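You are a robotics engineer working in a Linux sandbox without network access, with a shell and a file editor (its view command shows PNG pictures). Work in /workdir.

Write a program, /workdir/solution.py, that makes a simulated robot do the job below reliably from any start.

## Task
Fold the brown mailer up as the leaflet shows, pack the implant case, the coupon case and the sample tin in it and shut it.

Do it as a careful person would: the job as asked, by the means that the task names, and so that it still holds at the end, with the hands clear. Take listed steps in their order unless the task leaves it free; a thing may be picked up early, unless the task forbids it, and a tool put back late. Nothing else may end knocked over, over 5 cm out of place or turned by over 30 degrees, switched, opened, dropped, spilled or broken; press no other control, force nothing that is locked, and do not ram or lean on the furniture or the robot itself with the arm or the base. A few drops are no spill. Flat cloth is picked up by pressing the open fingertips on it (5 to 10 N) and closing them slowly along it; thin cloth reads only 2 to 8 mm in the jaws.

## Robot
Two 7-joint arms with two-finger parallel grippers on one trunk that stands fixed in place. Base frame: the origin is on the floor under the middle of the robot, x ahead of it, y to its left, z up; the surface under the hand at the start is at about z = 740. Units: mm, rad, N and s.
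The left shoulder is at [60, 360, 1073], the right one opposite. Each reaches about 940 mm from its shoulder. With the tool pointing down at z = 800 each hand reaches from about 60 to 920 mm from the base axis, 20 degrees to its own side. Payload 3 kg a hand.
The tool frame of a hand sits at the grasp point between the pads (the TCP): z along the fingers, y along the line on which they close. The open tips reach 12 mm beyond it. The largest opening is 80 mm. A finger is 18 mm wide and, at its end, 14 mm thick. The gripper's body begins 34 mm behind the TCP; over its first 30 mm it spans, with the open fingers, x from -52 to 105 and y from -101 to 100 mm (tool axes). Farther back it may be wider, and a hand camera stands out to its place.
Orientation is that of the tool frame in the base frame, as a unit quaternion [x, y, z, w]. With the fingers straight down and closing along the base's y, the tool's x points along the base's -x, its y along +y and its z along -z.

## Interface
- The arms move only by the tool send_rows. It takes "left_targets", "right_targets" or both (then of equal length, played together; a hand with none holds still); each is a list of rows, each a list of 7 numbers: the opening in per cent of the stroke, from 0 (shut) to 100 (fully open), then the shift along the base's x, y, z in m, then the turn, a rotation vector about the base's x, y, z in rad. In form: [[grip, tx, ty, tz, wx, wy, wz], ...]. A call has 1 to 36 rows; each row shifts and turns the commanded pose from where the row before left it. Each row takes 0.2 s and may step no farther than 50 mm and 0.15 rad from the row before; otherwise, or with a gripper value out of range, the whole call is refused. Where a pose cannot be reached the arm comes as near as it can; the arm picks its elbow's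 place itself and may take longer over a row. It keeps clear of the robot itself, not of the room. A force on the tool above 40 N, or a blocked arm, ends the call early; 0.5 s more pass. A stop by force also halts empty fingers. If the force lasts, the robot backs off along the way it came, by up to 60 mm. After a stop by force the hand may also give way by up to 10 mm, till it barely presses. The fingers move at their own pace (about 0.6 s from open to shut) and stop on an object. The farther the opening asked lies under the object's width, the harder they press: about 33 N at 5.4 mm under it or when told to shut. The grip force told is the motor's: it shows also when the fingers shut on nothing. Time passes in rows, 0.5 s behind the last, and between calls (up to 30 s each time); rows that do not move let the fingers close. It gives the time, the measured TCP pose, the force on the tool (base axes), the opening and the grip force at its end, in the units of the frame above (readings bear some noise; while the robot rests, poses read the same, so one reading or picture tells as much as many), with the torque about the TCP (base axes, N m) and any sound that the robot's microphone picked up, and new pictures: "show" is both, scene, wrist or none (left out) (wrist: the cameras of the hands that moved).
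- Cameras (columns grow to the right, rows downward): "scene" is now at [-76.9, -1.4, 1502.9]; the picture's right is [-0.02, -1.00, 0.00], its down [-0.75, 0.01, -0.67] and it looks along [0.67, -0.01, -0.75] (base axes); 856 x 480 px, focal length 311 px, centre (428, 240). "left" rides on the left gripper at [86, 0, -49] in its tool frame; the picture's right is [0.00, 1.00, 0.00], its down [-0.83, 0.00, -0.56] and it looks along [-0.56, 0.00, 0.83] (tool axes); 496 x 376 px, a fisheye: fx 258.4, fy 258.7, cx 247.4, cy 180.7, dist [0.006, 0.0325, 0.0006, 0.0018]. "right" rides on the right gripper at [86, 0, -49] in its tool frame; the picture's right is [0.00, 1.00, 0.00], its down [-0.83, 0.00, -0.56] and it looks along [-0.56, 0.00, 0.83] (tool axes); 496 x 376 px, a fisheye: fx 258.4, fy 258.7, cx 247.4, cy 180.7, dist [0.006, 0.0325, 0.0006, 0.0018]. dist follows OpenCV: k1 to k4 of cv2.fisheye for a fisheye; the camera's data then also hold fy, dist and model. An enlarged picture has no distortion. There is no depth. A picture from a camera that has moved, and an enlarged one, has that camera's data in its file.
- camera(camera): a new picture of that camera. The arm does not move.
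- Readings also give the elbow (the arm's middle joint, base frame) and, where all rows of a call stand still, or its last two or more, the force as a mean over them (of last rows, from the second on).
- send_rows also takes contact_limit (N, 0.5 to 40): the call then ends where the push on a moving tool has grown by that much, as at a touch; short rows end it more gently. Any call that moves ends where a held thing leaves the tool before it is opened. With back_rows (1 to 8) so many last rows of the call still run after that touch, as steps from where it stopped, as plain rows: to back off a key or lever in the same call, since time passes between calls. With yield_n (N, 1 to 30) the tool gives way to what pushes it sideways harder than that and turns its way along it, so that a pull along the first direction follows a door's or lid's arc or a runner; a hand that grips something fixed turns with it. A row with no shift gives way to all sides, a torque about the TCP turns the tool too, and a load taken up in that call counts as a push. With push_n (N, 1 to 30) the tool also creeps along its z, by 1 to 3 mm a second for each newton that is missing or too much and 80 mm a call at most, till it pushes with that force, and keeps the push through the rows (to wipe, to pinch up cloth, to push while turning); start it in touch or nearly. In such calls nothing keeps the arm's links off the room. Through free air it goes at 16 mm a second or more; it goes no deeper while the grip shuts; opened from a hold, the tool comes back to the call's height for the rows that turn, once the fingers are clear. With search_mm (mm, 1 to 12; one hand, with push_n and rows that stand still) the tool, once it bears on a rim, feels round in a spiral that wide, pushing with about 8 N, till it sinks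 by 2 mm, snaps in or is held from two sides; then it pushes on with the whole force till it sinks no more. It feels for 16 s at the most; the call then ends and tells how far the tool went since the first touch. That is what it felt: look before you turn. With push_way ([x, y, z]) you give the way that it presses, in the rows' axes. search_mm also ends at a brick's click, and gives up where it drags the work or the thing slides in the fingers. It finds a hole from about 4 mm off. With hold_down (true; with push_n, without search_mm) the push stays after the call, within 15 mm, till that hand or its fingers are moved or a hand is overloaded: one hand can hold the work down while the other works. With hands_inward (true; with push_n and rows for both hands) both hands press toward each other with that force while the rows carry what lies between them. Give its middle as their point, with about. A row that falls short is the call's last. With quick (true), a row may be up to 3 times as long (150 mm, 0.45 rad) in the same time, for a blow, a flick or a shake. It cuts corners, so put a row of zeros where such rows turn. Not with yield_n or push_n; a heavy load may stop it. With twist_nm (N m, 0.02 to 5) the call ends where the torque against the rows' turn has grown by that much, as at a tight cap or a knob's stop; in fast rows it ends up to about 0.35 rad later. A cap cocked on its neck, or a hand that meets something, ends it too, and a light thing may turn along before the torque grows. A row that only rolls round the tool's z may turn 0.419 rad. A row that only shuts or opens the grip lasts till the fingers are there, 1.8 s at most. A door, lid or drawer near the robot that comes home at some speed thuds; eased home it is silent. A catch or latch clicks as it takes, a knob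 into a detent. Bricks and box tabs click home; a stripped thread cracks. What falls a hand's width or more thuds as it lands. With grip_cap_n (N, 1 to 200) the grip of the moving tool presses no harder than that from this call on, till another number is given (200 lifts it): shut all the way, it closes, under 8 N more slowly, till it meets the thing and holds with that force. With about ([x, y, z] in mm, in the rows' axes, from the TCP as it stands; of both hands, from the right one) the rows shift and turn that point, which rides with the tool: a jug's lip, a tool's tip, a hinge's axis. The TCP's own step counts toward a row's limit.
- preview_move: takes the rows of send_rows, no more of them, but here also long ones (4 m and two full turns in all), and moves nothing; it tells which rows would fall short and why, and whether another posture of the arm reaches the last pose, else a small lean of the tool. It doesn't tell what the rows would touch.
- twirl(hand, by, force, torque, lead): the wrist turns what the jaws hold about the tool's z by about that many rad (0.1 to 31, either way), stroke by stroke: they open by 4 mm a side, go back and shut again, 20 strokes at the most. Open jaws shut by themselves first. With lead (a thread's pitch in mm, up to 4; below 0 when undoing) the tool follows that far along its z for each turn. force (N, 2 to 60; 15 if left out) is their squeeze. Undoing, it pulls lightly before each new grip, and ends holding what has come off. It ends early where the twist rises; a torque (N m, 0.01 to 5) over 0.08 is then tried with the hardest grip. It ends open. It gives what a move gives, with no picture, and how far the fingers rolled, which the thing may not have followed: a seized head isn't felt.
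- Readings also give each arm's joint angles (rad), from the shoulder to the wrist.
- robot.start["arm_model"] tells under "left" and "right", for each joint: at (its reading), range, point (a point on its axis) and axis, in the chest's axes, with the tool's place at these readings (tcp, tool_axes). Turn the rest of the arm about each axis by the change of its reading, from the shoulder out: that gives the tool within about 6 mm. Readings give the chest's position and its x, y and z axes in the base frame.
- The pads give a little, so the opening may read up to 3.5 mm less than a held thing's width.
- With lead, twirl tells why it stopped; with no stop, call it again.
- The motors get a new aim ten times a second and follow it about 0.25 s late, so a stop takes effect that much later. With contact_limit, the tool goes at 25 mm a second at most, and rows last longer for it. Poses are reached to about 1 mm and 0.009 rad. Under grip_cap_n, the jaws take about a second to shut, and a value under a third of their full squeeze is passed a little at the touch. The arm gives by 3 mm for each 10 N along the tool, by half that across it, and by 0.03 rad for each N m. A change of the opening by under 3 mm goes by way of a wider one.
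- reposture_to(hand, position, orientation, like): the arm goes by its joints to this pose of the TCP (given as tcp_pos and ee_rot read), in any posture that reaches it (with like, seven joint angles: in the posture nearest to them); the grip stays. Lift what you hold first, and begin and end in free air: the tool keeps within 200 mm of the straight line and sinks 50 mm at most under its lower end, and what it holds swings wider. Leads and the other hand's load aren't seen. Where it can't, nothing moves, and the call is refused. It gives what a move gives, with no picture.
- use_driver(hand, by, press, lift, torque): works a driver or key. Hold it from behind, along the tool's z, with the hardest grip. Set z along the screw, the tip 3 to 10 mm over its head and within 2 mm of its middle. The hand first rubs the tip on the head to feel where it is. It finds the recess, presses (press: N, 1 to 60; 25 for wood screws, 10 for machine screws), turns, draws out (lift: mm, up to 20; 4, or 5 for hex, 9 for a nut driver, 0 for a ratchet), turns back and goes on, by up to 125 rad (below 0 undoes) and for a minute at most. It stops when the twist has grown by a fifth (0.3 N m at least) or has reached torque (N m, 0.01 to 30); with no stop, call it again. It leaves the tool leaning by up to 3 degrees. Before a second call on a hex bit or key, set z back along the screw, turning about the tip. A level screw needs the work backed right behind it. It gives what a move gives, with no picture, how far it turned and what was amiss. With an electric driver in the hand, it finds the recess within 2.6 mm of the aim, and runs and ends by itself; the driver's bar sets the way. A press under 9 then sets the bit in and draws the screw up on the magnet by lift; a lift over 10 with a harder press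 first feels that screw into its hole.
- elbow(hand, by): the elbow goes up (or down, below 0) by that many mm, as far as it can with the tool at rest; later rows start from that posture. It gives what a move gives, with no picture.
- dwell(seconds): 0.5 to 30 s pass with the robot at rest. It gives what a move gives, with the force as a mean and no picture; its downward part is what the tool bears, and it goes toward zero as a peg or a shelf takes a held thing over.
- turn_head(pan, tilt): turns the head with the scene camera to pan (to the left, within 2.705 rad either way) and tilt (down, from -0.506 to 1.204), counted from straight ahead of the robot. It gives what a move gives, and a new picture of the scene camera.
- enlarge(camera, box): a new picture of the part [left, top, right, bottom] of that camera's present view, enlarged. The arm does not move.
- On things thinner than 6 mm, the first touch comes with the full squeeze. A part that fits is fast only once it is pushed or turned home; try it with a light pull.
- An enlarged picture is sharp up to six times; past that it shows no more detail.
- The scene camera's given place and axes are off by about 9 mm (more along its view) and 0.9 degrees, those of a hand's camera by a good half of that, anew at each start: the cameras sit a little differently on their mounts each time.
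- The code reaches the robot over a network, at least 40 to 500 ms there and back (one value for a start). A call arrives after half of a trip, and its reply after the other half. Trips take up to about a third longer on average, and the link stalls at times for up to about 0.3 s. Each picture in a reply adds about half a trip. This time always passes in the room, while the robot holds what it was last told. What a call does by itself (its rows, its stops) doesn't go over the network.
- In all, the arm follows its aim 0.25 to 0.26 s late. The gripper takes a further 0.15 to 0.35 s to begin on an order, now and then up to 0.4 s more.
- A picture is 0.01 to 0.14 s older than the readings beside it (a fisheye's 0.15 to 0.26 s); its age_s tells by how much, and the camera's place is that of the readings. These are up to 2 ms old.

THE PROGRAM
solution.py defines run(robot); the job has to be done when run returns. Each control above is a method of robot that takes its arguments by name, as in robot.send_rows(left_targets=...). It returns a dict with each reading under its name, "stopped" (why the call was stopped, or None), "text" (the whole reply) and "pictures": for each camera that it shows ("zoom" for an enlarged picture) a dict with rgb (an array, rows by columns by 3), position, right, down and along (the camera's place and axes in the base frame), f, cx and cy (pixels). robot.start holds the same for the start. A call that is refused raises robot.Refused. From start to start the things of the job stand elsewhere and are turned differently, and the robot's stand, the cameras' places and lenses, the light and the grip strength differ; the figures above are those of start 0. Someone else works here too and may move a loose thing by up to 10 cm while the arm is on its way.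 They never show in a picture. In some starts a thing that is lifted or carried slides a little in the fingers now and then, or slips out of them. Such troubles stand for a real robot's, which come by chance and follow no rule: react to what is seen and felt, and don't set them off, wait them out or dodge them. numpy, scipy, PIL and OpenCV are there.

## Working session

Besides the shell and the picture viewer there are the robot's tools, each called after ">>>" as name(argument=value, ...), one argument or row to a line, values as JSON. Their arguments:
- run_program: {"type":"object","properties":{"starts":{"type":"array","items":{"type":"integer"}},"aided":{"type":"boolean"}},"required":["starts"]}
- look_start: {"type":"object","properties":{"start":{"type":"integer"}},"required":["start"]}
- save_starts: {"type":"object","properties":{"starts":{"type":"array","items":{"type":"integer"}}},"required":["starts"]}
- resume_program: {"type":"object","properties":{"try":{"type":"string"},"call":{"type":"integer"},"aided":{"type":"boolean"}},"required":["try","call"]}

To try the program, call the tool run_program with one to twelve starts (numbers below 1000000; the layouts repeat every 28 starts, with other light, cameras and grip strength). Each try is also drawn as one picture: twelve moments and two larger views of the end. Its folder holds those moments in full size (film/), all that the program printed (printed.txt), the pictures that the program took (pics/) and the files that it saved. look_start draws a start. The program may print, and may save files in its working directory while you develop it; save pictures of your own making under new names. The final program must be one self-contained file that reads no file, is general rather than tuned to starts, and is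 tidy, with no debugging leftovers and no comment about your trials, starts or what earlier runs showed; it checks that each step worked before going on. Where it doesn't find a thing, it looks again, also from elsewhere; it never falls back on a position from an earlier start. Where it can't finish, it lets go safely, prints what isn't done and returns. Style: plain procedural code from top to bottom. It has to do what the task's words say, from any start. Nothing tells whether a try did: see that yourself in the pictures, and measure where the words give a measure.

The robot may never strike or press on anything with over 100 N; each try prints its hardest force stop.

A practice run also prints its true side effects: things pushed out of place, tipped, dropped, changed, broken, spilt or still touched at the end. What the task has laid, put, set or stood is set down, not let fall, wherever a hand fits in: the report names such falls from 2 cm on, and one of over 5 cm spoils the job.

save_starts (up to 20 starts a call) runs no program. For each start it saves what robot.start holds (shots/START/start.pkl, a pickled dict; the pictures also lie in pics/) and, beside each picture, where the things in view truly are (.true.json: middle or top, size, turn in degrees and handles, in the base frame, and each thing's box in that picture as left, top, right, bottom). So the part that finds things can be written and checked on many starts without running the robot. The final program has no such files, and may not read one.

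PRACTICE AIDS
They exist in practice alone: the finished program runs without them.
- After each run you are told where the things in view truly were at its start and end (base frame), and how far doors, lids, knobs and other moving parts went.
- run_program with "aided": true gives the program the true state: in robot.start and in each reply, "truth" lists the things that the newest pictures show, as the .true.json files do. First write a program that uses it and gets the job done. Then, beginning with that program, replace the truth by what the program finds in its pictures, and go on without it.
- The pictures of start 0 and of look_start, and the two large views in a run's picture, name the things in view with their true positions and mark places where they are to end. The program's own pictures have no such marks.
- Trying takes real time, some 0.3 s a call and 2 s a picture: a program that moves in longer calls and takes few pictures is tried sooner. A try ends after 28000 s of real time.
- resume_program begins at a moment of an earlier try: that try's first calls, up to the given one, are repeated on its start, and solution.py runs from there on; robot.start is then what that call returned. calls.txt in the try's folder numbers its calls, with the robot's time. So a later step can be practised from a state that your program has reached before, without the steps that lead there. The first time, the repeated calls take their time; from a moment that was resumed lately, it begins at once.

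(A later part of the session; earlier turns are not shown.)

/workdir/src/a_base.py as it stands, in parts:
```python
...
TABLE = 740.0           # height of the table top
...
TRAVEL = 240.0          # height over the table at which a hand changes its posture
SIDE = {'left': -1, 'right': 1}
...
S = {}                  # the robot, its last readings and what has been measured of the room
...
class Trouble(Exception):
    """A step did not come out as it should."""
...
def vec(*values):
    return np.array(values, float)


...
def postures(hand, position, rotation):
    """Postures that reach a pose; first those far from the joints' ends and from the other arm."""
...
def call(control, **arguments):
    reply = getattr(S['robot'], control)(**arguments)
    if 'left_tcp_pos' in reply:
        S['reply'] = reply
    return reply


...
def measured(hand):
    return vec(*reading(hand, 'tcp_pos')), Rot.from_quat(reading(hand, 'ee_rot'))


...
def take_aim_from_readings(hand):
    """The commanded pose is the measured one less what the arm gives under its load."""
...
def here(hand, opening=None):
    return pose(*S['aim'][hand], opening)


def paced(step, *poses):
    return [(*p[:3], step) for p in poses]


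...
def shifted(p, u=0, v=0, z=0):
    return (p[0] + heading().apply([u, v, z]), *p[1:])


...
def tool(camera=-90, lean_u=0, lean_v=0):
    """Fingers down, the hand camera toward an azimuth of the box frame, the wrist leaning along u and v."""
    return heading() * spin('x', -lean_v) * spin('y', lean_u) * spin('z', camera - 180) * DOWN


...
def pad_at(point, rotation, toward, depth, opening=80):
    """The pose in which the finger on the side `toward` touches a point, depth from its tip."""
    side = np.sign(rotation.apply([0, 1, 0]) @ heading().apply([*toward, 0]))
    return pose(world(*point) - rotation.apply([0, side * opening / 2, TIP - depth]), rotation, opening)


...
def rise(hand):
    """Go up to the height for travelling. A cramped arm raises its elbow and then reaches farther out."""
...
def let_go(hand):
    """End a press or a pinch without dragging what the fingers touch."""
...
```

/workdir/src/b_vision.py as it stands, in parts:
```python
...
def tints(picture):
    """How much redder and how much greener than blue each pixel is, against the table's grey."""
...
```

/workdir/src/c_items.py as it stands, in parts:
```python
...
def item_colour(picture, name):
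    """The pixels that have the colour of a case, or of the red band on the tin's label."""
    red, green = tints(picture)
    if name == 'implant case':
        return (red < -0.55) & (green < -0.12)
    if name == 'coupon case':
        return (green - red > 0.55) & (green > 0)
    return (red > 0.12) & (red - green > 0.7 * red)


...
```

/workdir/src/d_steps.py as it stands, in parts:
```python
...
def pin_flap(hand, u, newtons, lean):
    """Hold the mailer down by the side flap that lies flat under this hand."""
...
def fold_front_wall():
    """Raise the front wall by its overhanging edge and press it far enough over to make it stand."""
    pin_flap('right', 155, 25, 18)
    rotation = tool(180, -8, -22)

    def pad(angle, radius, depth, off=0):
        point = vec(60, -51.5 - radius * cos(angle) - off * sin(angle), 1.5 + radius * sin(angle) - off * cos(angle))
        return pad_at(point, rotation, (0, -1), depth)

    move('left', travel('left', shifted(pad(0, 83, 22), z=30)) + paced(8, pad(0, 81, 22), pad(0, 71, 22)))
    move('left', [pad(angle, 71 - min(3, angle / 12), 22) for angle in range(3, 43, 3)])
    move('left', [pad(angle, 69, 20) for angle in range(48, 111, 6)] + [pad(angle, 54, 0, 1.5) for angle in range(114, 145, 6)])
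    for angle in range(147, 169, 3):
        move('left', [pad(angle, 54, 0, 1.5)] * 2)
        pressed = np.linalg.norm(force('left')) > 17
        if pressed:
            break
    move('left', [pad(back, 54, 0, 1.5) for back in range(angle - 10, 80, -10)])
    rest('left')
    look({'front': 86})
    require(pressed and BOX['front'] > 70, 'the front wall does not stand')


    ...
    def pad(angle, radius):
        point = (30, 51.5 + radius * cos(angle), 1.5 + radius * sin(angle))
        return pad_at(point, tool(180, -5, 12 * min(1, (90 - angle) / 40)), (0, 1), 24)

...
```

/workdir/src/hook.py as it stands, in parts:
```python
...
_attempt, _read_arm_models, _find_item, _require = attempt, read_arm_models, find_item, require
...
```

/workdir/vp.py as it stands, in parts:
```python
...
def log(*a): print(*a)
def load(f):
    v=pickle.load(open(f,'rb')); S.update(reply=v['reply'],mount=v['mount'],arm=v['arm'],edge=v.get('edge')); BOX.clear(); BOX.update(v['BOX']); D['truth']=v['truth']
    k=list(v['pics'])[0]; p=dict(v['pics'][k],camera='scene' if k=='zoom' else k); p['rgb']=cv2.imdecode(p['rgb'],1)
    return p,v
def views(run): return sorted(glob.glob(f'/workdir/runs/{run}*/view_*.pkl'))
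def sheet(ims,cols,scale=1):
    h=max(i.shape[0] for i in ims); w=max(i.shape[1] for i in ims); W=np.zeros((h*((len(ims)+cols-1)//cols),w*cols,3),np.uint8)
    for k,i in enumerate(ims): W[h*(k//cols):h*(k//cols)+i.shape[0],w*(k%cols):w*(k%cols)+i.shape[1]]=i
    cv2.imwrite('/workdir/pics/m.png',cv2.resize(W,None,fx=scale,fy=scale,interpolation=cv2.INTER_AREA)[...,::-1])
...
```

>>> run_program(
  starts=[0,1,8,13],
  aided=true,
)

```text
start 0: the program ran to its end; ended at 181 s after 108 calls; force stops 0; side effects: none; picture: runs/089_start0/film.png
truly, at the start (base frame, mm): brown mailer middle [605.0, -52.0, 741.0], turned -137.0 degrees; implant case middle [514.0, 335.0, 749.0], turned -148.0 degrees; brown mailer inside top [608.0, -55.0, 743.0], turned -137.0 degrees; coupon case middle [526.0, -368.0, 748.0], turned -28.0 degrees; sample tin middle [550.0, -275.0, 749.0], turned -90.0 degrees; brown mailer left front ear middle [631.0, 87.0, 741.0], turned to -0.0 degrees (shut 90.0, open 0.0); brown mailer front wall middle [547.0, 11.0, 741.0], turned to 0.0 degrees (shut 90.0, open 0.0); brown mailer left outer wall middle [699.0, 35.0, 741.0], turned to -0.0 degrees (shut 90.0, open 0.0); brown mailer left wall top middle [727.0, 61.0, 741.0], turned to -0.0 degrees (shut 90.0, open 0.0); brown mailer right lid wing middle [642.0, -249.0, 741.0], turned to 0.0 degrees (shut 90.0, open 0.0); brown mailer left inner wall middle [754.0, 86.0, 741.0], turned to -0.0 degrees (shut 90.0, open 0.0); brown mailer right back ear middle [580.0, -190.0, 741.0], turned to 0.0 degrees (shut 90.0, open 0.0); brown mailer right front ear middle [465.0, -66.0, 741.0], turned to -0.0 degrees (shut 90.0, open 0.0); brown mailer left back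 ear middle [746.0, -37.0, 741.0], turned to 0.0 degrees (shut 90.0, open 0.0); brown mailer tuck flap middle [776.0, -236.0, 741.0], turned to -0.0 degrees (shut 90.0, open 0.0); brown mailer lid middle [721.0, -177.0, 741.0], turned to -0.0 degrees (shut 90.0, open 0.0)
truly, at the end (base frame, mm): brown mailer middle [477.0, 51.0, 759.0], turned -91.0 degrees; implant case middle [654.0, 350.0, 749.0], turned 180.0 degrees; brown mailer inside top [481.0, 51.0, 759.0], turned -91.0 degrees; coupon case middle [526.0, -368.0, 748.0], turned -28.0 degrees; sample tin middle [656.0, -365.0, 749.0], turned -120.0 degrees; brown mailer left inner wall middle [479.0, 254.0, 759.0], turned to 0.0 degrees (shut 90.0, open 0.0); brown mailer left wall top middle [479.0, 217.0, 759.0], turned to 0.0 degrees (shut 90.0, open 0.0); brown mailer left front ear middle [399.0, 164.0, 787.0], turned to 0.1 degrees (shut 90.0, open 0.0); brown mailer left outer wall middle [479.0, 179.0, 759.0], turned to 0.0 degrees (shut 90.0, open 0.0); brown mailer right inner wall middle [475.0, -152.0, 759.0], turned to 0.0 degrees (shut 90.0, open 0.0); brown mailer left back ear middle [560.0, 163.0, 742.0], turned to 0.0 degrees (shut 90.0, open 0.0); brown mailer right wall top middle [475.0, -115.0, 759.0], turned to 0.6 degrees (shut 90.0, open 0.0); brown mailer right front ear middle [396.0, -61.0, 787.0], turned to 0.1 degrees (shut 90.0, open 0.0); brown mailer right outer wall middle [476.0, -77.0, 759.0], turned to -0.0 degrees (shut 90.0, open 0.0); brown mailer front wall middle [396.0, 52.0, 788.0], turned to -0.0 degrees (shut 90.0, open 0.0); brown mailer left lid wing middle [645.0, 156.0, 742.0], turned to 0.0 degrees (shut 90.0, open 0.0)
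truly, parts that move: brown mailer left front ear turns from 90 (shut) to 0 (open) degrees: -0 at the start, -0 to 0.8 on the way, 0.1 at the end; brown mailer front wall turns from 90 (shut) to 0 (open) degrees: 0 at the start, -5.3 to 0.5 on the way, -0 at the end; brown mailer left outer wall turns from 90 (shut) to 0 (open) degrees: -0 at the start, -0 to -0 on the way, 0 at the end; brown mailer left wall top turns from 90 (shut) to 0 (open) degrees: -0 at the start, -0 to -0 on the way, 0 at the end; brown mailer right lid wing turns from 90 (shut) to 0 (open) degrees: 0 at the start, 0 to 0.2 on the way, 0.2 at the end; brown mailer left inner wall turns from 90 (shut) to 0 (open) degrees: -0 at the start, -0 to -0 on the way, 0 at the end; brown mailer right back ear turns from 90 (shut) to 0 (open) degrees: 0 at the start, 0 to 0.1 on the way, 0 at the end; brown mailer right front ear turns from 90 (shut) to 0 (open) degrees: -0 at the start, -0 to 0.1 on the way, 0.1 at the end
Trying to fold the front wall: the left hand found no way to its place.
Trying to fold the front wall: the left hand found no way to its place.
Trying to fold the front wall: the left hand found no way to its place.
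Not done: I could not fold the front wall (the left hand found no way to its place), nor do the steps after it.

start 1: the program ran to its end; ended at 199 s after 118 calls; force stops 0; side effects: none; picture: runs/089_start1/film.png
truly, at the start (base frame, mm): brown mailer middle [415.0, 44.0, 741.0], turned -87.0 degrees; implant case middle [334.0, 316.0, 749.0], turned 72.0 degrees; brown mailer inside top [419.0, 45.0, 743.0], turned -87.0 degrees; coupon case middle [433.0, -270.0, 748.0], turned 51.0 degrees; sample tin middle [537.0, -147.0, 749.0], turned -161.0 degrees; brown mailer right inner wall middle [425.0, -158.0, 741.0], turned to -0.0 degrees (shut 90.0, open 0.0); brown mailer right wall top middle [424.0, -121.0, 741.0], turned to -0.0 degrees (shut 90.0, open 0.0); brown mailer right back ear middle [505.0, -64.0, 741.0], turned to 0.0 degrees (shut 90.0, open 0.0); brown mailer right outer wall middle [422.0, -83.0, 741.0], turned to -0.0 degrees (shut 90.0, open 0.0); brown mailer right lid wing middle [590.0, -54.0, 741.0], turned to 0.0 degrees (shut 90.0, open 0.0); brown mailer left lid wing middle [579.0, 160.0, 741.0], turned to 0.0 degrees (shut 90.0, open 0.0); brown mailer left back ear middle [494.0, 161.0, 741.0], turned to 0.0 degrees (shut 90.0, open 0.0); brown mailer right front ear middle [336.0, -72.0, 741.0], turned to -0.0 degrees (shut 90.0, open 0.0); brown mailer tuck flap middle [666.0, 57.0, 741.0], turned to -0.0 degrees (shut 90.0, open 0.0); brown mailer lid middle [585.0, 53.0, 741.0], turned to -0.0 degrees (shut 90.0, open 0.0); brown mailer left inner wall middle [405.0, 247.0, 741.0], turned to -0.0 degrees (shut 90.0, open 0.0)
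truly, at the end (base frame, mm): brown mailer middle [328.0, 50.0, 759.0], turned -88.0 degrees; implant case middle [438.0, 395.0, 749.0], turned -1.0 degrees; brown mailer inside top [332.0, 51.0, 759.0], turned -88.0 degrees; coupon case middle [440.0, -381.0, 748.0], turned 0.0 degrees; sample tin middle [581.0, -245.0, 749.0], turned -161.0 degrees; brown mailer left inner wall middle [322.0, 253.0, 759.0], turned to -0.0 degrees (shut 90.0, open 0.0); brown mailer left wall top middle [323.0, 216.0, 759.0], turned to 0.0 degrees (shut 90.0, open 0.0); brown mailer left outer wall middle [324.0, 178.0, 759.0], turned to 0.0 degrees (shut 90.0, open 0.0); brown mailer left back ear middle [406.0, 165.0, 742.0], turned to 0.0 degrees (shut 90.0, open 0.0); brown mailer left lid wing middle [492.0, 162.0, 742.0], turned to 0.0 degrees (shut 90.0, open 0.0); brown mailer right inner wall middle [333.0, -152.0, 760.0], turned to 0.0 degrees (shut 90.0, open 0.0); brown mailer left front ear middle [245.0, 161.0, 787.0], turned to 0.1 degrees (shut 90.0, open 0.0); brown mailer right wall top middle [332.0, -115.0, 759.0], turned to 0.8 degrees (shut 90.0, open 0.0); brown mailer right outer wall middle [331.0, -77.0, 759.0], turned to -0.0 degrees (shut 90.0, open 0.0); brown mailer right back ear middle [412.0, -60.0, 742.0], turned to 0.3 degrees (shut 90.0, open 0.0); brown mailer back wall middle [411.0, 53.0, 742.0], turned to 19.3 degrees (shut 90.0, open 0.0)
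truly, parts that move: brown mailer right inner wall turns from 90 (shut) to 0 (open) degrees: -0 at the start, -0 to -0 on the way, 0 at the end; brown mailer right wall top turns from 90 (shut) to 0 (open) degrees: -0 at the start, -0 to 1.2 on the way, 0.8 at the end; brown mailer right back ear turns from 90 (shut) to 0 (open) degrees: 0 at the start, 0 to 0.3 on the way, 0.3 at the end; brown mailer right outer wall turns from 90 (shut) to 0 (open) degrees: -0 at the start, -0.1 to 0.2 on the way, -0 at the end; brown mailer right lid wing turns from 90 (shut) to 0 (open) degrees: 0 at the start, 0 to 0.3 on the way, 0.3 at the end; brown mailer left lid wing turns from 90 (shut) to 0 (open) degrees: 0 at the start, 0 to 0 on the way, 0 at the end; brown mailer left back ear turns from 90 (shut) to 0 (open) degrees: 0 at the start, 0 to 0.4 on the way, 0 at the end; brown mailer right front ear turns from 90 (shut) to 0 (open) degrees: -0 at the start, -0 to 0.5 on the way, 0.1 at the end
Trying to fold the front wall: the left hand found no way to its place.
Trying to fold the front wall: the left hand found no way to its place.
Trying to fold the front wall: the left hand found no way to its place.
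Not done: I could not fold the front wall (the left hand found no way to its place), nor do the steps after it.

start 8: the program ran to its end; ended at 172 s after 115 calls; force stops 0; side effects: none; picture: runs/089_start8/film.png
truly, at the start (base frame, mm): brown mailer middle [459.0, -10.0, 741.0], turned -156.0 degrees; implant case middle [421.0, 263.0, 749.0], turned 39.0 degrees; brown mailer inside top [461.0, -14.0, 743.0], turned -156.0 degrees; coupon case middle [446.0, -279.0, 748.0], turned -149.0 degrees; sample tin middle [590.0, -348.0, 749.0], turned -152.0 degrees; brown mailer tuck flap middle [561.0, -240.0, 741.0], turned to -0.0 degrees (shut 90.0, open 0.0); brown mailer left inner wall middle [645.0, 72.0, 741.0], turned to -0.0 degrees (shut 90.0, open 0.0); brown mailer left wall top middle [611.0, 57.0, 741.0], turned to -0.0 degrees (shut 90.0, open 0.0); brown mailer left front ear middle [528.0, 113.0, 741.0], turned to -0.0 degrees (shut 90.0, open 0.0); brown mailer left outer wall middle [576.0, 42.0, 741.0], turned to -0.0 degrees (shut 90.0, open 0.0); brown mailer lid middle [529.0, -166.0, 741.0], turned to -0.0 degrees (shut 90.0, open 0.0); brown mailer right lid wing middle [430.0, -209.0, 741.0], turned to 0.0 degrees (shut 90.0, open 0.0); brown mailer left back ear middle [597.0, -42.0, 741.0], turned to 0.0 degrees (shut 90.0, open 0.0); brown mailer front wall middle [425.0, 68.0, 741.0], turned to 0.0 degrees (shut 90.0, open 0.0); brown mailer left lid wing middle [626.0, -122.0, 741.0], turned to 0.0 degrees (shut 90.0, open 0.0); leaflet middle [906.0, -31.0, 873.0], turned -103.0 degrees
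truly, at the end (base frame, mm): brown mailer middle [376.0, 50.0, 760.0], turned -90.0 degrees; implant case middle [439.0, 394.0, 749.0], turned -1.0 degrees; brown mailer inside top [380.0, 50.0, 760.0], turned -90.0 degrees; coupon case middle [441.0, -380.0, 748.0], turned 179.0 degrees; sample tin middle [590.0, -348.0, 749.0], turned -152.0 degrees; brown mailer left inner wall middle [376.0, 253.0, 760.0], turned to -0.0 degrees (shut 90.0, open 0.0); brown mailer left wall top middle [376.0, 216.0, 760.0], turned to -0.0 degrees (shut 90.0, open 0.0); brown mailer left outer wall middle [376.0, 178.0, 760.0], turned to 0.0 degrees (shut 90.0, open 0.0); brown mailer left front ear middle [297.0, 163.0, 790.0], turned to 1.3 degrees (shut 90.0, open 0.0); brown mailer right inner wall middle [377.0, -153.0, 760.0], turned to -0.0 degrees (shut 90.0, open 0.0); brown mailer left back ear middle [457.0, 163.0, 742.0], turned to 0.1 degrees (shut 90.0, open 0.0); brown mailer left lid wing middle [542.0, 158.0, 742.0], turned to 0.1 degrees (shut 90.0, open 0.0); brown mailer right wall top middle [377.0, -116.0, 760.0], turned to 0.6 degrees (shut 90.0, open 0.0); brown mailer right outer wall middle [376.0, -78.0, 760.0], turned to -0.0 degrees (shut 90.0, open 0.0); brown mailer right front ear middle [297.0, -63.0, 789.0], turned to 0.1 degrees (shut 90.0, open 0.0); brown mailer right back ear middle [458.0, -62.0, 742.0], turned to 0.1 degrees (shut 90.0, open 0.0)
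truly, parts that move: brown mailer tuck flap turns from 90 (shut) to 0 (open) degrees: -0 at the start, -0 to 3.7 on the way, 1.3 at the end; brown mailer left inner wall turns from 90 (shut) to 0 (open) degrees: -0 at the start, -0 to -0 on the way, -0 at the end; brown mailer left wall top turns from 90 (shut) to 0 (open) degrees: -0 at the start, -0 to -0 on the way, -0 at the end; brown mailer left front ear turns from 90 (shut) to 0 (open) degrees: -0 at the start, -0 to 1.4 on the way, 1.3 at the end; brown mailer left outer wall turns from 90 (shut) to 0 (open) degrees: -0 at the start, -0 to 0.1 on the way, 0 at the end; brown mailer lid turns from 90 (shut) to 0 (open) degrees: -0 at the start, -0.8 to 10.6 on the way, -0.1 at the end; brown mailer right lid wing turns from 90 (shut) to 0 (open) degrees: 0 at the start, 0 to 0 on the way, 0 at the end; brown mailer left back ear turns from 90 (shut) to 0 (open) degrees: 0 at the start, 0 to 0.1 on the way, 0.1 at the end
Trying to fold the front wall: the left hand found no way to its place.
Trying to fold the front wall: the left hand found no way to its place.
Trying to fold the front wall: the left hand found no way to its place.
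Not done: I could not fold the front wall (the left hand found no way to its place), nor do the steps after it.

start 13: the program ran to its end; ended at 143 s after 106 calls; force stops 0; side effects: none; picture: runs/089_start13/film.png
truly, at the start (base frame, mm): brown mailer middle [507.0, 42.0, 741.0], turned -115.0 degrees; implant case middle [521.0, 401.0, 749.0], turned -108.0 degrees; brown mailer inside top [511.0, 40.0, 743.0], turned -115.0 degrees; coupon case middle [466.0, -266.0, 748.0], turned -75.0 degrees; sample tin middle [633.0, -331.0, 749.0], turned -96.0 degrees; brown mailer left wall top middle [577.0, 193.0, 741.0], turned to -0.0 degrees (shut 90.0, open 0.0); brown mailer left inner wall middle [592.0, 226.0, 741.0], turned to -0.0 degrees (shut 90.0, open 0.0); brown mailer left outer wall middle [561.0, 158.0, 741.0], turned to -0.0 degrees (shut 90.0, open 0.0); brown mailer left back ear middle [631.0, 109.0, 741.0], turned to 0.0 degrees (shut 90.0, open 0.0); brown mailer left front ear middle [478.0, 180.0, 741.0], turned to -0.0 degrees (shut 90.0, open 0.0); brown mailer left lid wing middle [706.0, 68.0, 741.0], turned to 0.0 degrees (shut 90.0, open 0.0); brown mailer right lid wing middle [616.0, -127.0, 741.0], turned to 0.0 degrees (shut 90.0, open 0.0); brown mailer back wall middle [585.0, 6.0, 741.0], turned to -0.0 degrees (shut 90.0, open 0.0); brown mailer front wall middle [429.0, 78.0, 741.0], turned to 0.0 degrees (shut 90.0, open 0.0); brown mailer lid middle [662.0, -30.0, 741.0], turned to -0.0 degrees (shut 90.0, open 0.0); brown mailer right back ear middle [536.0, -96.0, 741.0], turned to 0.0 degrees (shut 90.0, open 0.0)
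truly, at the end (base frame, mm): brown mailer middle [507.0, 42.0, 741.0], turned -115.0 degrees; implant case middle [521.0, 401.0, 749.0], turned -108.0 degrees; brown mailer inside top [511.0, 40.0, 743.0], turned -115.0 degrees; coupon case middle [466.0, -266.0, 748.0], turned -75.0 degrees; sample tin middle [633.0, -331.0, 749.0], turned -96.0 degrees; brown mailer left front ear middle [478.0, 180.0, 741.0], turned to -0.0 degrees (shut 90.0, open 0.0); brown mailer left inner wall middle [592.0, 226.0, 741.0], turned to -0.0 degrees (shut 90.0, open 0.0); brown mailer left wall top middle [577.0, 193.0, 741.0], turned to -0.0 degrees (shut 90.0, open 0.0); brown mailer right inner wall middle [422.0, -142.0, 741.0], turned to -0.0 degrees (shut 90.0, open 0.0); brown mailer left outer wall middle [561.0, 158.0, 741.0], turned to -0.0 degrees (shut 90.0, open 0.0); brown mailer right wall top middle [437.0, -108.0, 741.0], turned to -0.0 degrees (shut 90.0, open 0.0); brown mailer front wall middle [429.0, 78.0, 741.0], turned to 0.0 degrees (shut 90.0, open 0.0); brown mailer right back ear middle [536.0, -96.0, 741.0], turned to 0.0 degrees (shut 90.0, open 0.0); brown mailer right outer wall middle [453.0, -74.0, 741.0], turned to -0.0 degrees (shut 90.0, open 0.0); brown mailer right lid wing middle [616.0, -127.0, 741.0], turned to 0.0 degrees (shut 90.0, open 0.0); brown mailer left back ear middle [631.0, 109.0, 741.0], turned to 0.0 degrees (shut 90.0, open 0.0)
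truly, parts that move: brown mailer left wall top turns from 90 (shut) to 0 (open) degrees: -0 at the start, -0 to -0 on the way, -0 at the end; brown mailer left inner wall turns from 90 (shut) to 0 (open) degrees: -0 at the start, -0 to -0 on the way, -0 at the end; brown mailer left outer wall turns from 90 (shut) to 0 (open) degrees: -0 at the start, -0 to -0 on the way, -0 at the end; brown mailer left back ear turns from 90 (shut) to 0 (open) degrees: 0 at the start, 0 to 0 on the way, 0 at the end; brown mailer left front ear turns from 90 (shut) to 0 (open) degrees: -0 at the start, -0 to -0 on the way, -0 at the end; brown mailer left lid wing turns from 90 (shut) to 0 (open) degrees: 0 at the start, 0 to 0 on the way, 0 at the end; brown mailer right lid wing turns from 90 (shut) to 0 (open) degrees: 0 at the start, 0 to 0 on the way, 0 at the end; brown mailer back wall turns from 90 (shut) to 0 (open) degrees: -0 at the start, -0 to -0 on the way, -0 at the end
Trying to slide the blank to the table's edge: the hand did not get hold of the coupon case.
Trying to slide the blank to the table's edge: the hand did not get hold of the coupon case.
Trying to slide the blank to the table's edge: the hand did not get hold of the coupon case.
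Not done: I could not slide the blank to the table's edge (the hand did not get hold of the coupon case), nor do the steps after it.
```

```bash
cd /workdir; W=230 ./lg 089_start0 4 | head -32;  W=200 ./lg 089_start13 2 | sed -n 1,26p
```

```text
== step 4 fold the front wall call 78 real 143
#81 rise:350 |l [-348.1 -49.4 248. ] F[-0.1 0.2 -0.4] w79.6 |r [-24.1 -56.3 228.6] F[0.1 0.6 -0.2] w79.7
#82 pin_flap:1040 repost |l [-347.7 -49.8 247.1] F[-0.8 0.4 -0.3] w79.6 |r [155.2 -0.2 228.1] F[-0.8 1.1 -0.5] w79.7
#83 pin_flap:1040 |l [-347.7 -49.9 247.2] F[-0.9 0.7 -0.1] w79.6 |r [155. -0.2 7.3] F[0.1 -0.2 -0.4] w59.6
#84 pin_flap:1041 |l [-347.7 -49.9 247.2] F[-0.9 -0.5 0.2] w79.6 |r [155.2 -0.1 5.6] F[-0.4 -0.7 3.7] w59.5
#85 pin_flap:1041 |l [-347.8 -50.3 247.3] F[0. -0.3 0.3] w79.6 |r [155.1 0.1 5.1] F[0.4 -6.5 24.4] w59.3
 share 0.87/296 at 474 52 -91 err u0.7 v-1.4 yaw-0.2 B=19/20
#87 reposture_to REFUSED it found no way there; nothing moved
#88 reposture_to REFUSED it found no way there; nothing moved
#89 reposture_to REFUSED it found no way there; nothing moved
#90 reposture_to REFUSED it found no way there; nothing moved
#91 reposture_to REFUSED it found no way there; nothing moved
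 share 0.87/294 at 474 52 -91 err u0.5 v-1.4 yaw-0.2 B=19/20
#93 reposture_to REFUSED it found no way there; nothing moved
#94 reposture_to REFUSED it found no way there; nothing moved
#95 reposture_to REFUSED it found no way there; nothing moved
#96 reposture_to REFUSED it found no way there; nothing moved
#97 reposture_to REFUSED it found no way there; nothing moved
 share 0.87/294 at 474 52 -91 err u0.5 v-1.4 yaw-0.2 B=19/20
#99 reposture_to REFUSED it found no way there; nothing moved
#100 reposture_to REFUSED it found no way there; nothing moved
#101 reposture_to REFUSED it found no way there; nothing moved
#102 reposture_to REFUSED it found no way there; nothing moved
#103 reposture_to REFUSED it found no way there; nothing moved
 share 0.87/295 at 474 52 -91 err u0.6 v-1.4 yaw-0.2 B=19/20
 !! the left hand found no way to its place
#107 rise:350 |l [-347.8 -49.4 247.1] F[-0.9 0.4 0.2] w79.6 |r [155.9 -0.4 229.1] F[-0.1 0.1 0. ] w59.7
== step 2 slide the blank to the table's edge call 13 real 22
 item implant case [522.6 403. 73. ] [521, 401, 749] -108 0
 item coupon case [466.2 -266. 104. ] [466, -266, 748] -75 0
 item sample tin [633.5 -331.9 85.6] [633, -331, 749] -96 0
 item implant case [522.5 402.9 73. ] [521, 401, 749] -108 0
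 item coupon case [466.4 -266. 103. ] [466, -266, 748] -75 0
 item sample tin [633.5 -331.4 82.4] [633, -331, 749] -96 0
#16 lies_under:837 repost |l [-291.4 -221. 247.6] F[-0.2 -0.4 0.5] w79.8 |r [296.9 92.9 227.4] F[-0.5 -0.7 0. ] w80.1
#17 lies_under:837 |l [-291.4 -220.9 247.6] F[-0.4 0.4 0.1] w79.8 |r [295.5 93.1 58.5] F[-0.2 -1.2 -0.8] w80.1
 item coupon case [465.8 -263.2 105. ] [466, -266, 748] -75 0
#18 lies_under:837 |l [-291.4 -221. 247.6] F[0.4 -0. 0.4] w79.8 |r [296.9 92.8 24.4] F[-0.4 -0.5 -0.5] w80.1
 item coupon case None [466, -266, 748] -75 0
#19 pick:862 |l [-291.4 -221. 247.6] F[0.3 1.2 -0.6] w79.8 |r [297. 93.2 60.6] F[-0.4 1. -1. ] w80.1
#20 lies_under:837 |l [-291.4 -221.2 247.7] F[0.3 0.8 0.8] w79.8 |r [297.3 93.4 59.7] F[0.3 -0.5 0.6] w80.1
 item coupon case [466.3 -261.6 106. ] [466, -266, 748] -75 0
#21 lies_under:837 |l [-291.4 -221.2 247.7] F[0.4 -0. 0.2] w79.8 |r [298. 93.9 23.8] F[0.8 -0.3 -0.3] w80.1
 item coupon case None [466, -266, 748] -75 0
#22 pick:862 |l [-291.3 -221. 247.7] F[-1. 0.7 -0.6] w79.8 |r [297.8 93. 61.7] F[0.1 -0.5 0.4] w80.1
#23 lies_under:837 |l [-291.4 -221.2 247.7] F[-0.4 0.5 -0.3] w79.8 |r [297.2 93.3 60.3] F[-0.1 -0.5 -0.1] w80.1
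 item coupon case [466. -261.5 105. ] [466, -266, 748] -75 0
#24 lies_under:837 |l [-291.4 -221.2 247.7] F[0.2 0.9 0.4] w79.8 |r [296.5 91.7 25.6] F[-0.4 -0.2 -0.6] w80.1
 item coupon case None [466, -266, 748] -75 0
#25 pick:862 |l [-291.4 -221.2 247.7] F[0.2 -0.8 -0.3] w79.8 |r [295.8 94.1 60.5] F[-0.2 1.1 0.2] w80.1
#26 lies_under:837 |l [-291.4 -221.2 247.7] F[0.5 -0.3 1. ] w79.8 |r [295.4 93.7 58.8] F[-1. -0.4 -0.1] w80.1
 item coupon case [465.5 -263.2 105. ] [466, -266, 748] -75 0
#27 lies_under:837 |l [-291.4 -221.3 247.7] F[1.1 -0.2 -0.8] w79.8 |r [296.5 93.6 24.4] F[0.7 0.8 0.1] w80.1
```

```bash
cd /workdir && ls -t dev | head -30; grep -n "def front_wall" -A26 dev/*.py | head -80
```

```text
e52.py
steps4.py
e51.py
e50.py
e49.py
e48.py
e47.py
steps3.py
e46.py
e45.py
e44.py
e43.py
e42.py
e41.py
e39.py
e40.py
e38.py
steps2.py
e37.py
e36.py
e35.py
e33.py
e34.py
e32.py
steps.py
e31.py
e30.py
lib1.py
e29.py
e28.py
dev/steps.py:131:def front_wall(h='left', u=60, top=155):
dev/steps.py-132-    R = tool2(180, -8, -22)
dev/steps.py-133-    def E(t, r=69): t = np.radians(t); return A(u, -51.5 - r * np.cos(t), 1.5 + r * np.sin(t))
dev/steps.py-134-    goto(h, *padat(E(0) + (0, -14, 110), R, -90, 22, 80)[:2], 100)
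dev/steps.py-135-    move(h, padat(E(0) + (0, -14, 30), R, -90, 22, 80), step=25); move(h, padat(E(0) + (0, -12, 0), R, -90, 22, 80), padat(E(0) + (0, -2, 0), R, -90, 22, 80), step=8); repb('at edge')
dev/steps.py-136-    play({h: [padat(E(t, 71 - min(3, t / 12)), R, -90, 22, 80) for t in range(3, 43, 3)]}); repb('42'); see('', 220, (0, -20, 30), False)
dev/steps.py-137-    play({h: [padat(E(t), R, -90, 20, 80) for t in range(48, 111, 6)]}); repb('108'); see('', 220, (0, -20, 30), False)
dev/steps.py-138-    def T(t, r=50):
dev/steps.py-139-        n = A(0, -np.sin(np.radians(t)), -np.cos(np.radians(t)))
dev/steps.py-140-        return padat(E(t, r) + 1.5 * n, R, -90, 0, 80)
dev/steps.py-141-    play({h: [T(t) for t in range(114, top + 1, 6)] + [T(top)]}); repb('top'); see('', 220, (0, -20, 30), False)
dev/steps.py-142-    play({h: [T(t) for t in range(top - 10, 70, -10)]}); raw(h, [[0, 0, 25]] * 4); see('free', 220, (0, -20, 30), False)
dev/steps.py-143-def tuck_pose(b, l, d, u, r=38, lu=-5):
dev/steps.py-144-    """hand that pinches the tuck r from its crease; d is the tuck's direction"""
dev/steps.py-145-    R = tool2(180, lu, 90 - d); t = np.radians(d)
dev/steps.py-146-    return B(*(on('Lid', u, 220, {'B': b, 'Lid': l}) + r * A(0, np.cos(t), np.sin(t)))), R
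dev/steps.py-147-def raise_back(h='left', u=30, b0=19):
dev/steps.py-148-    def E(t, r=230.5): t = np.radians(t); return A(u, 51.5 + r * np.cos(t), 1.5 + r * np.sin(t))
dev/steps.py-149-    def P(t, r, d=24): return padat(E(t, r), tool2(180, -5, 12 * min(1, (90 - t) / 40)), 90, d, 80)
dev/steps.py-150-    p, R, g = P(b0, 244)
dev/steps.py-151-    goto(h, p + (0, 0, 70), R, 100); move(h, (p, R), step=20)
dev/steps.py-152-    play({h: [P(b0, 238), P(b0, 233)] + [P(t, 231 - min(3, (t - b0) / 5)) for t in np.arange(b0 + 3, 91, 4)] + [P(90, 228)]}); repb('90'); see('', 260, (0, 50, 120), False)
dev/steps.py-153-    R = tool2(180, -5, 0)
dev/steps.py-154-    play({h: [padat(E(90), R, 90, 36, w) for w in (80, 60, 40, 20, 3)] + [tuck_pose(90, 0, 90, u) + (0,)] * 3}); repb('pinched'); see('', 260, (0, 50, 120), False)
dev/steps.py-155-def chain_to(h, u, a, b, n):
dev/steps.py-156-    play({h: [tuck_pose(*(A(*a) + (A(*b) - A(*a)) * k / n), u) for k in range(1, n + 1)]}); repb(str(b)); see('', 260, (0, 80, 100), False)
dev/steps.py-157-def grasp_on(panel, u, v, az, ang, flip=False, back=0):
--
dev/steps2.py:33:def front_wall(h='left', u=60, top=156):
dev/steps2.py-34-    R = tool2(180, -8, -22)
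dev/steps2.py-35-    def E(t, r=69): t = np.radians(t); return A(u, -51.5 - r * np.cos(t), 1.5 + r * np.sin(t))
dev/steps2.py-36-    goto(h, *padat(E(0) + (0, -14, 110), R, -90, 22, 80)[:2], 100)
dev/steps2.py-37-    move(h, padat(E(0) + (0, -14, 30), R, -90, 22, 80), step=25); move(h, padat(E(0) + (0, -12, 0), R, -90, 22, 80), padat(E(0) + (0, -2, 0), R, -90, 22, 80), step=8)
dev/steps2.py-38-    play({h: [padat(E(t, 71 - min(3, t / 12)), R, -90, 22, 80) for t in range(3, 43, 3)]}); repb('42')
dev/steps2.py-39-    def T(t, r=54):
dev/steps2.py-40-        n = A(0, -np.sin(np.radians(t)), -np.cos(np.radians(t)))
dev/steps2.py-41-        return padat(E(t, r) + 1.5 * n, R, -90, 0, 80)
dev/steps2.py-42-    play({h: [padat(E(t), R, -90, 20, 80) for t in range(48, 111, 6)] + [T(t) for t in range(114, 139, 6)]}); repb('138')
dev/steps2.py-43-    for t in range(144, 170, 3):
dev/steps2.py-44-        play({h: [T(t)] * 2}); repb('t%d' % t, 'l'); see('', 220, (0, -20, 30), False)
dev/steps2.py-45-        if np.linalg.norm(force(h)) > 17: break
dev/steps2.py-46-    play({h: [T(t) for t in range(top - 10, 80, -10)]}); raw(h, [[0, 0, 25]] * 4); see('free', 220, (0, -20, 30), True)
dev/steps2.py-47-def lid_back(h='left', b0=46):
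dev/steps2.py-48-    def G(b, l, back=0): return grasp_on('Lid', -85, 205, 140, {'B': b, 'Lid': l}, True, back)
dev/steps2.py-49-    goto(h, *G(b0, 0, 110), 100); move(h, G(b0, 0), step=20); grip(h, 0, 5); repb('pinched'); print(jq(h))
dev/steps2.py-50-    W = [(b0, 0), (b0 + 7, -25), (75, -50), (110, -80), (135, -100), (144, -106), (87, -61)]
dev/steps2.py-51-    for a, b in zip(W, W[1:]):
dev/steps2.py-52-        n = int(np.abs(A(*a) - b).max() / 3.5) + 2
dev/steps2.py-53-        play({h: [G(*(A(*a) + (A(*b) - A(*a)) * k / n)) for k in range(1, n + 1)]}); repb(str(b)); see('', 260, (0, 80, 80), False)
dev/steps2.py-54-    grip(h, 60, 4); move(h, G(87, -61, 110), step=20); see('free', 260, (0, 80, 80), True)
dev/steps2.py-55-def let_go(h, z=150):
dev/steps2.py-56-    p, R = aim(h); move(h, (p + (0, 0, 15), R), step=5); rise(h, z)
dev/steps2.py-57-def carry(h, to, f=80):
dev/steps2.py-58-    s = -SIDE[h]; R = tool2(0 if s > 0 else 180)
dev/steps2.py-59-    def W(a): return B(s * 35, -51.5 - 56 * np.cos(np.radians(a)), 57), R
```

```bash
cd /workdir && cat > /tmp/t.py <<'E'
exec(open('/workdir/vp.py').read())
ims=[]
for n in (17,18):
    p,v=load('runs/089_start13/view_%03d.pkl'%n)
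    m=item_colour(p,'coupon case'); im=p['rgb'].copy(); ims.append(im.copy()); im[m]=(255,0,255); ims.append(im)
sheet(ims,4,0.7)
E
python3 - < /tmp/t.py
```

```text
(no output)
```

View /workdir/pics/m.png

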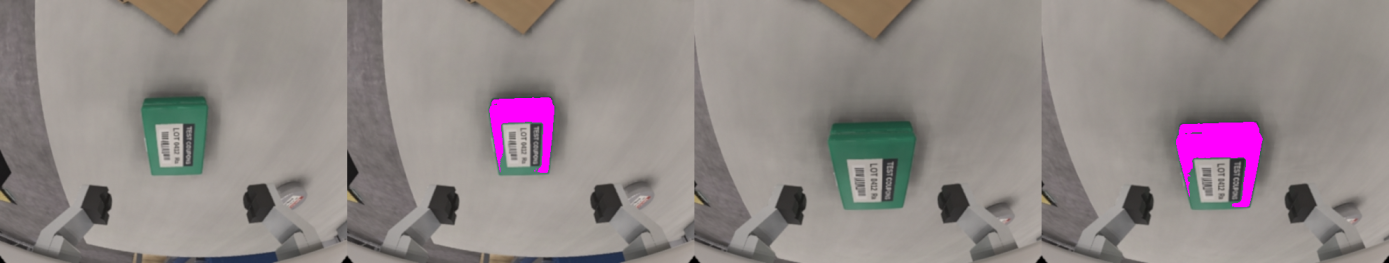

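```bash
cd /workdir && cat > /tmp/t.py <<'E'
exec(open('/workdir/vp.py').read())
def ic(picture,name):
    red, green = tints(picture)
    if name == 'implant case': return (red < -TH[0]) & (green < -0.05)
    if name == 'coupon case': return (green - red > TH[1]) & (green > -0.03)
    return (red > 0.12) & (red - green > 0.7 * red)
item_colour=ic
L=[]
for f in sum([views(r) for r in ('088','089')],[]):
    p,v=load(f)
    if v['who'] in('survey','pick','lies_under'): L.append((f,p,v))
L=[l for i,l in enumerate(L) if not('089_start13' in l[0] and int(l[0][-7:-4])>20)]
for TH in ((0.55,0.55),(0.4,0.35),(0.3,0.25)):
    res={}
    for f,p,v in L:
        S.update(mount=v['mount'])
        for t in v['truth']:
            if t['name'] in ('implant case','coupon case'):
                sv=v['who']=='survey'
                if not sv and np.linalg.norm(vec(*v['reply'][p['camera']+'_tcp_pos'])[:2]-t['centre'][:2])>30: continue
                r=_find_item(p,t['name']) if sv else _find_item(p,t['name'],t['centre'][:2],170)
                res.setdefault((t['name'][0],sv),[]).append(99 if r is None else np.linalg.norm(r[:2]-t['centre'][:2]))
    print(TH,{k:(len(e),round(np.median(e),1),round(max(e),1)) for k,e in res.items()})
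E
python3 - < /tmp/t.py
cat > /tmp/x.py <<'E'
def fold_front_wall():
    pin_flap('right', 155, 25, 18)
    for z,lv in ((240,-22),(200,-22),(160,-22),(240,-10),(240,0)):
        R=tool(180,-8,lv); g=pad_at(vec(60,-134.5,31.5),tool(180,-8,-22),(0,-1),22); p=vec(*g[0][:2],TABLE+z)
        P=postures('left',p,R); log(z,lv,p,*[np.array2string(q,precision=2) for q in P[:2]])
        a,b=S['aim']['left']
        r=S['robot'].preview_move(left_targets=[[100,*((p-a)/1000),*(R*b.inv()).as_rotvec()]]); log(r['text'][:500])
    raise SystemExit
E
./mk resume 089_start0 4 extra=/tmp/x.py
```

```text
(0.55, 0.55) {('i', True): (51, np.float64(2.1), np.float64(4.6)), ('c', True): (51, np.float64(0.9), np.float64(3.0)), ('i', False): (9, np.float64(2.7), np.float64(2.9)), ('c', False): (10, np.float64(2.8), 99)}
(0.4, 0.35) {('i', True): (51, np.float64(2.1), np.float64(4.7)), ('c', True): (51, np.float64(1.1), np.float64(3.0)), ('i', False): (9, np.float64(2.6), np.float64(2.9)), ('c', False): (10, np.float64(1.9), np.float64(3.0))}
(0.3, 0.25) {('i', True): (51, np.float64(2.1), np.float64(4.2)), ('c', True): (51, np.float64(0.9), np.float64(2.9)), ('i', False): (9, np.float64(2.4), np.float64(2.5)), ('c', False): (10, np.float64(1.8), np.float64(2.9))}
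089_start0 call 78 fold the front wall
```

>>> resume_program(
  try="089_start0",
  call=78,
  aided=true,
)

```text
start 0: the program ran to its end; ended at 170 s after 13 calls; force stops 0; side effects: lab box right side is still touched; lab box right roll is still touched; picture: runs/090_start0/film.png
truly, at the start (base frame, mm): brown mailer middle [605.0, -52.0, 741.0], turned -137.0 degrees; implant case middle [514.0, 335.0, 749.0], turned -148.0 degrees; brown mailer inside top [608.0, -55.0, 743.0], turned -137.0 degrees; coupon case middle [526.0, -368.0, 748.0], turned -28.0 degrees; sample tin middle [550.0, -275.0, 749.0], turned -90.0 degrees; brown mailer left front ear middle [631.0, 87.0, 741.0], turned to -0.0 degrees (shut 90.0, open 0.0); brown mailer front wall middle [547.0, 11.0, 741.0], turned to 0.0 degrees (shut 90.0, open 0.0); brown mailer left outer wall middle [699.0, 35.0, 741.0], turned to -0.0 degrees (shut 90.0, open 0.0); brown mailer left wall top middle [727.0, 61.0, 741.0], turned to -0.0 degrees (shut 90.0, open 0.0); brown mailer right lid wing middle [642.0, -249.0, 741.0], turned to 0.0 degrees (shut 90.0, open 0.0); brown mailer left inner wall middle [754.0, 86.0, 741.0], turned to -0.0 degrees (shut 90.0, open 0.0); brown mailer right back ear middle [580.0, -190.0, 741.0], turned to 0.0 degrees (shut 90.0, open 0.0); brown mailer right front ear middle [465.0, -66.0, 741.0], turned to -0.0 degrees (shut 90.0, open 0.0); brown mailer left back ear middle [746.0, -37.0, 741.0], turned to 0.0 degrees (shut 90.0, open 0.0); brown mailer tuck flap middle [776.0, -236.0, 741.0], turned to -0.0 degrees (shut 90.0, open 0.0); brown mailer lid middle [721.0, -177.0, 741.0], turned to -0.0 degrees (shut 90.0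, open 0.0)
truly, at the end (base frame, mm): brown mailer middle [471.0, 51.0, 742.0], turned -90.0 degrees; implant case middle [654.0, 350.0, 749.0], turned 180.0 degrees; brown mailer inside top [475.0, 51.0, 743.0], turned -90.0 degrees; coupon case middle [526.0, -368.0, 748.0], turned -28.0 degrees; sample tin middle [657.0, -365.0, 749.0], turned -120.0 degrees; brown mailer right wall top middle [470.0, -115.0, 741.0], turned to 1.2 degrees (shut 90.0, open 0.0); brown mailer right outer wall middle [471.0, -77.0, 741.0], turned to -0.1 degrees (shut 90.0, open 0.0); brown mailer right inner wall middle [470.0, -152.0, 742.0], turned to 0.0 degrees (shut 90.0, open 0.0); brown mailer right back ear middle [553.0, -62.0, 752.0], turned to 0.0 degrees (shut 90.0, open 0.0); brown mailer right front ear middle [386.0, -62.0, 742.0], turned to 0.0 degrees (shut 90.0, open 0.0); brown mailer right lid wing middle [634.0, -57.0, 780.0], turned to 0.2 degrees (shut 90.0, open 0.0); brown mailer back wall middle [555.0, 50.0, 753.0], turned to 18.8 degrees (shut 90.0, open 0.0); brown mailer front wall middle [385.0, 51.0, 741.0], turned to -0.0 degrees (shut 90.0, open 0.0); brown mailer lid middle [635.0, 50.0, 780.0], turned to -0.1 degrees (shut 90.0, open 0.0); brown mailer left back ear middle [554.0, 163.0, 752.0], turned to 0.0 degrees (shut 90.0, open 0.0); brown mailer left front ear middle [387.0, 164.0, 742.0], turned to 0.1 degrees (shut 90.0, open 0.0)
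truly, parts that move: brown mailer left front ear turns from 90 (shut) to 0 (open) degrees: -0 at the start, -0 to 0.4 on the way, 0.1 at the end; brown mailer front wall turns from 90 (shut) to 0 (open) degrees: 0 at the start, -5 to 0.4 on the way, -0 at the end; brown mailer left outer wall turns from 90 (shut) to 0 (open) degrees: -0 at the start, -0 to -0 on the way, 0 at the end; brown mailer left wall top turns from 90 (shut) to 0 (open) degrees: -0 at the start, -0 to 0.1 on the way, 0.1 at the end; brown mailer right lid wing turns from 90 (shut) to 0 (open) degrees: 0 at the start, 0 to 0.2 on the way, 0.2 at the end; brown mailer left inner wall turns from 90 (shut) to 0 (open) degrees: -0 at the start, -0 to -0 on the way, -0 at the end; brown mailer right back ear turns from 90 (shut) to 0 (open) degrees: 0 at the start, 0 to 0.1 on the way, 0 at the end; brown mailer right front ear turns from 90 (shut) to 0 (open) degrees: -0 at the start, -0 to 0.1 on the way, 0 at the end
```

```bash
cd /workdir && tail -22 runs/090*/log.txt | cut -c1-420; grep -n "def goto" -A28 dev/lib1.py | head -60
```

```text
== step 4 fold the front wall call 78 real 114
#79 t=155 let_go:403  |l [-347.7  -49.8  248. ] F[-1.5  0.4  0.4] w79.9 |r [-24.3 -57.4   3.9] F[-0.2 -0.   1.9] w79.5
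#80 t=156 let_go:407  |l [-347.7  -49.8  247.9] F[0.3 0.8 0.2] w79.9 |r [-24.1 -57.2  16.1] F[-0.   1.   0.1] w79.6
#81 t=159 rise:350  |l [-347.6  -49.7  247.9] F[0.4 0.2 0.4] w79.9 |r [-23.9 -56.3 227. ] F[ 0.8  0.4 -0.3] w79.6
#82 t=162 pin_flap:1040 repost |l [-347.5  -49.7  247.9] F[ 0.1 -0.5 -0.5] w79.9 |r [155.8   0.3 228. ] F[ 0.4 -1.  -0.1] w79.6
#83 t=165 pin_flap:1040  |l [-347.6  -49.7  247.9] F[ 0.  -0.7  0. ] w79.9 |r [155.4   0.8   6.6] F[0.1 0.5 0.2] w59.6
#84 t=167 pin_flap:1041  |l [-347.7  -49.7  247.9] F[-0.6 -0.3  0.1] w79.9 |r [155.1   0.5   5.4] F[ 0.  -0.8  3.4] w59.6
#85 t=169 pin_flap:1041  |l [-347.7  -50.1  248. ] F[-0.7  0.7  0. ] w79.9 |r [155.    0.6   4.9] F[ 0.8 -4.7 24.2] w59.6
#86 t=169 look:639 enlarg 
     share 0.87/294 at 472 51 -90 err u0.2 v-1.1 yaw0.5  B=19/20
240 -22 [377.8  -9.4 980. ] [-0.96  0.53  1.84  2.53 -1.2   0.73  0.15] [ 0.85 -0.15 -0.    2.61 -0.55  0.36 -0.27]
left hand would fall short: row 1 (row 1: the arm would meet the other arm; short by 11.0 mm and 0.035 rad; no clear posture reaches the last pose from here; it does with the tool turned by [-0.035, -0.524, 0.07] rad about the base axes)
200 -22 [377.8  -9.4 940. ] [-0.8   0.52  1.64  2.53 -1.34  0.68  0.25] [-0.84  0.35  1.65  2.55 -1.2   0.53  0.19]
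left hand would fall short: row 1 (row 1: the arm would meet the other arm; short by 8.0 mm and 0.035 rad; no clear posture reaches the last pose from here)
160 -22 [377.8  -9.4 900. ] [-0.55  0.36  1.34  2.52 -1.36  0.49  0.33] [-0.35  0.19  1.13  2.54 -1.21  0.34  0.26]
left hand would fall short: row 1 (row 1: the arm would meet the other arm; short by 12.0 mm and 0.052 rad; no clear posture reaches the last pose from here; it does with the tool turned by [-0.035, -0.524, 0.07] rad about the base axes)
240 -10 [377.8  -9.4 980. ] [-0.94  0.52  1.79  2.49 -0.87  0.73 -0.11] [ 0.87 -0.13 -0.    2.55 -0.09  0.5  -0.66]
left hand would fall short: row 1 (row 1: the arm would meet the other arm; short by 11.0 mm and 0.035 rad; no clear posture reaches the last pose from here)
240 0 [377.8  -9.4 980. ] [ 0.85 -0.09 -0.    2.47  0.15  0.67 -0.85] [-0.9   0.51  1.74  2.44 -0.6   0.78 -0.31]
left hand would fall short: row 1 (row 1: the arm would meet the other arm; short by 19.0 mm and 0.07 rad; no clear posture reaches the last pose from here)
48:def goto(h, p, R, grip=None):
49-    r = _goto(h, p, R, grip); S.setdefault('aim', {})[h] = (A(*p), R); return r
50-def home(h, z=260):
51-    rise(h, z); goto(h, A(430, SIDE[h] * 400, ZT + z + 20), DOWN)
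52-def truth(name):
53-    return [t for t in S['T'] if t['name'] == name][0]
54-def see(tag='', half=260, P=(0, 40, 40), setbox=True):
55-    r = look(half, P, tag, setbox and True); S['T'] = r['truth']
56-    S.setdefault('ang', {}).update({SHORT.get(t['name'].replace('brown mailer ', '')): t['now'] for t in r['truth'] if 'now' in t})
57-def set_box(r):
58-    T = [t for t in r['truth'] if t['name'] == 'brown mailer']
59-    if T: t = T[0]; S['c'] = A(t['centre'][0], t['centre'][1], ZT); S['Rb'] = Rz(t['yaw'])
60-def holder(h, P, R, N, g=0, z=120):
61-    goto(h, tip((P[0], P[1], z), R), R, g); move(h, (tip((P[0], P[1], 13), R), R), step=25); hold(h, N)
62-def shift_item(h, name, to):
63-    t = truth(name); R = Rz((t['yaw'] + 90) % 180 - 90) * DOWN; p = A(*t['centre'][:2], ZT + 18)
64-    goto(h, p + (0, 0, 90), R, 100); move(h, (p, R), step=20); grip(h, 0)
65-    move(h, (p + (0, 0, 30), R), (A(*to, ZT + 48), R), (A(*to, ZT + 19), R, None, 10)); grip(h, 100); rise(h, 130)
66-def hold_for(h, N): hold(h, N)
```

```bash
cd /workdir && cat > ed.py <<'E'
A,B,C,D,E_='/workdir/src/a_base.py','/workdir/src/b_vision.py','/workdir/src/c_items.py','/workdir/src/d_steps.py','/workdir/src/e_run.py'
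def sub(f, a, b, n=1):
    s=open(f).read(); assert s.count(a)>=1, (f,a); assert n==0 or s.count(a)==n,(f,a,s.count(a)); open(f,'w').write(s.replace(a,b))
def redef(f, name, text):
    """replace the top-level function name by text"""
    import re
    s=open(f).read(); i=s.index('def %s('%name); m=re.search(r'\n\n\n(?=\S)|\n*\Z', s[i:]); open(f,'w').write(s[:i]+text.strip('\n')+s[i+m.start():])
E
python3 - <<'E'
exec(open('/workdir/ed.py').read())
redef(A,'travel','''
def travel(hand, goal, aside=0):
    """Rise, go in a good posture to a place over a pose, and return the path down to it.

    The place lies by aside toward the hand's own side, and farther if the other arm is in the way.
    """
    if S['holds'][hand]:
        let_go(hand)
    rise(hand)
    x, y, z = goal[0]
    for offset in (aside, aside + 70):
        position, rotation = vec(x, y - SIDE[hand] * offset, max(z, TABLE + TRAVEL)), goal[1]
        for like in [{'like': q.tolist()} for q in postures(hand, position, rotation)[:3]] + [{}]:
            try:
                call('reposture_to', hand=hand, position=position.tolist(), orientation=rotation.as_quat().tolist(), **like)
            except S['robot'].Refused:
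                continue
            if np.linalg.norm(measured(hand)[0] - position) < 8:
                S['aim'][hand] = position, rotation
                return [here(hand, goal[2])] * 2 + paced(35, goal)
            take_aim_from_readings(hand)
    raise Trouble(f'the {hand} hand found no way to its place')
''')
sub(D,"travel('left', shifted(pad(0, 83, 22), z=30))","travel('left', shifted(pad(0, 83, 22), z=30), 110)")
sub(C,"(red < -0.55) & (green < -0.12)","(red < -0.35) & (green < -0.05)")
sub(C,"(green - red > 0.55) & (green > 0)","(green - red > 0.28) & (green > -0.03)")
E
./mk hook
```

```text
(no output)
```

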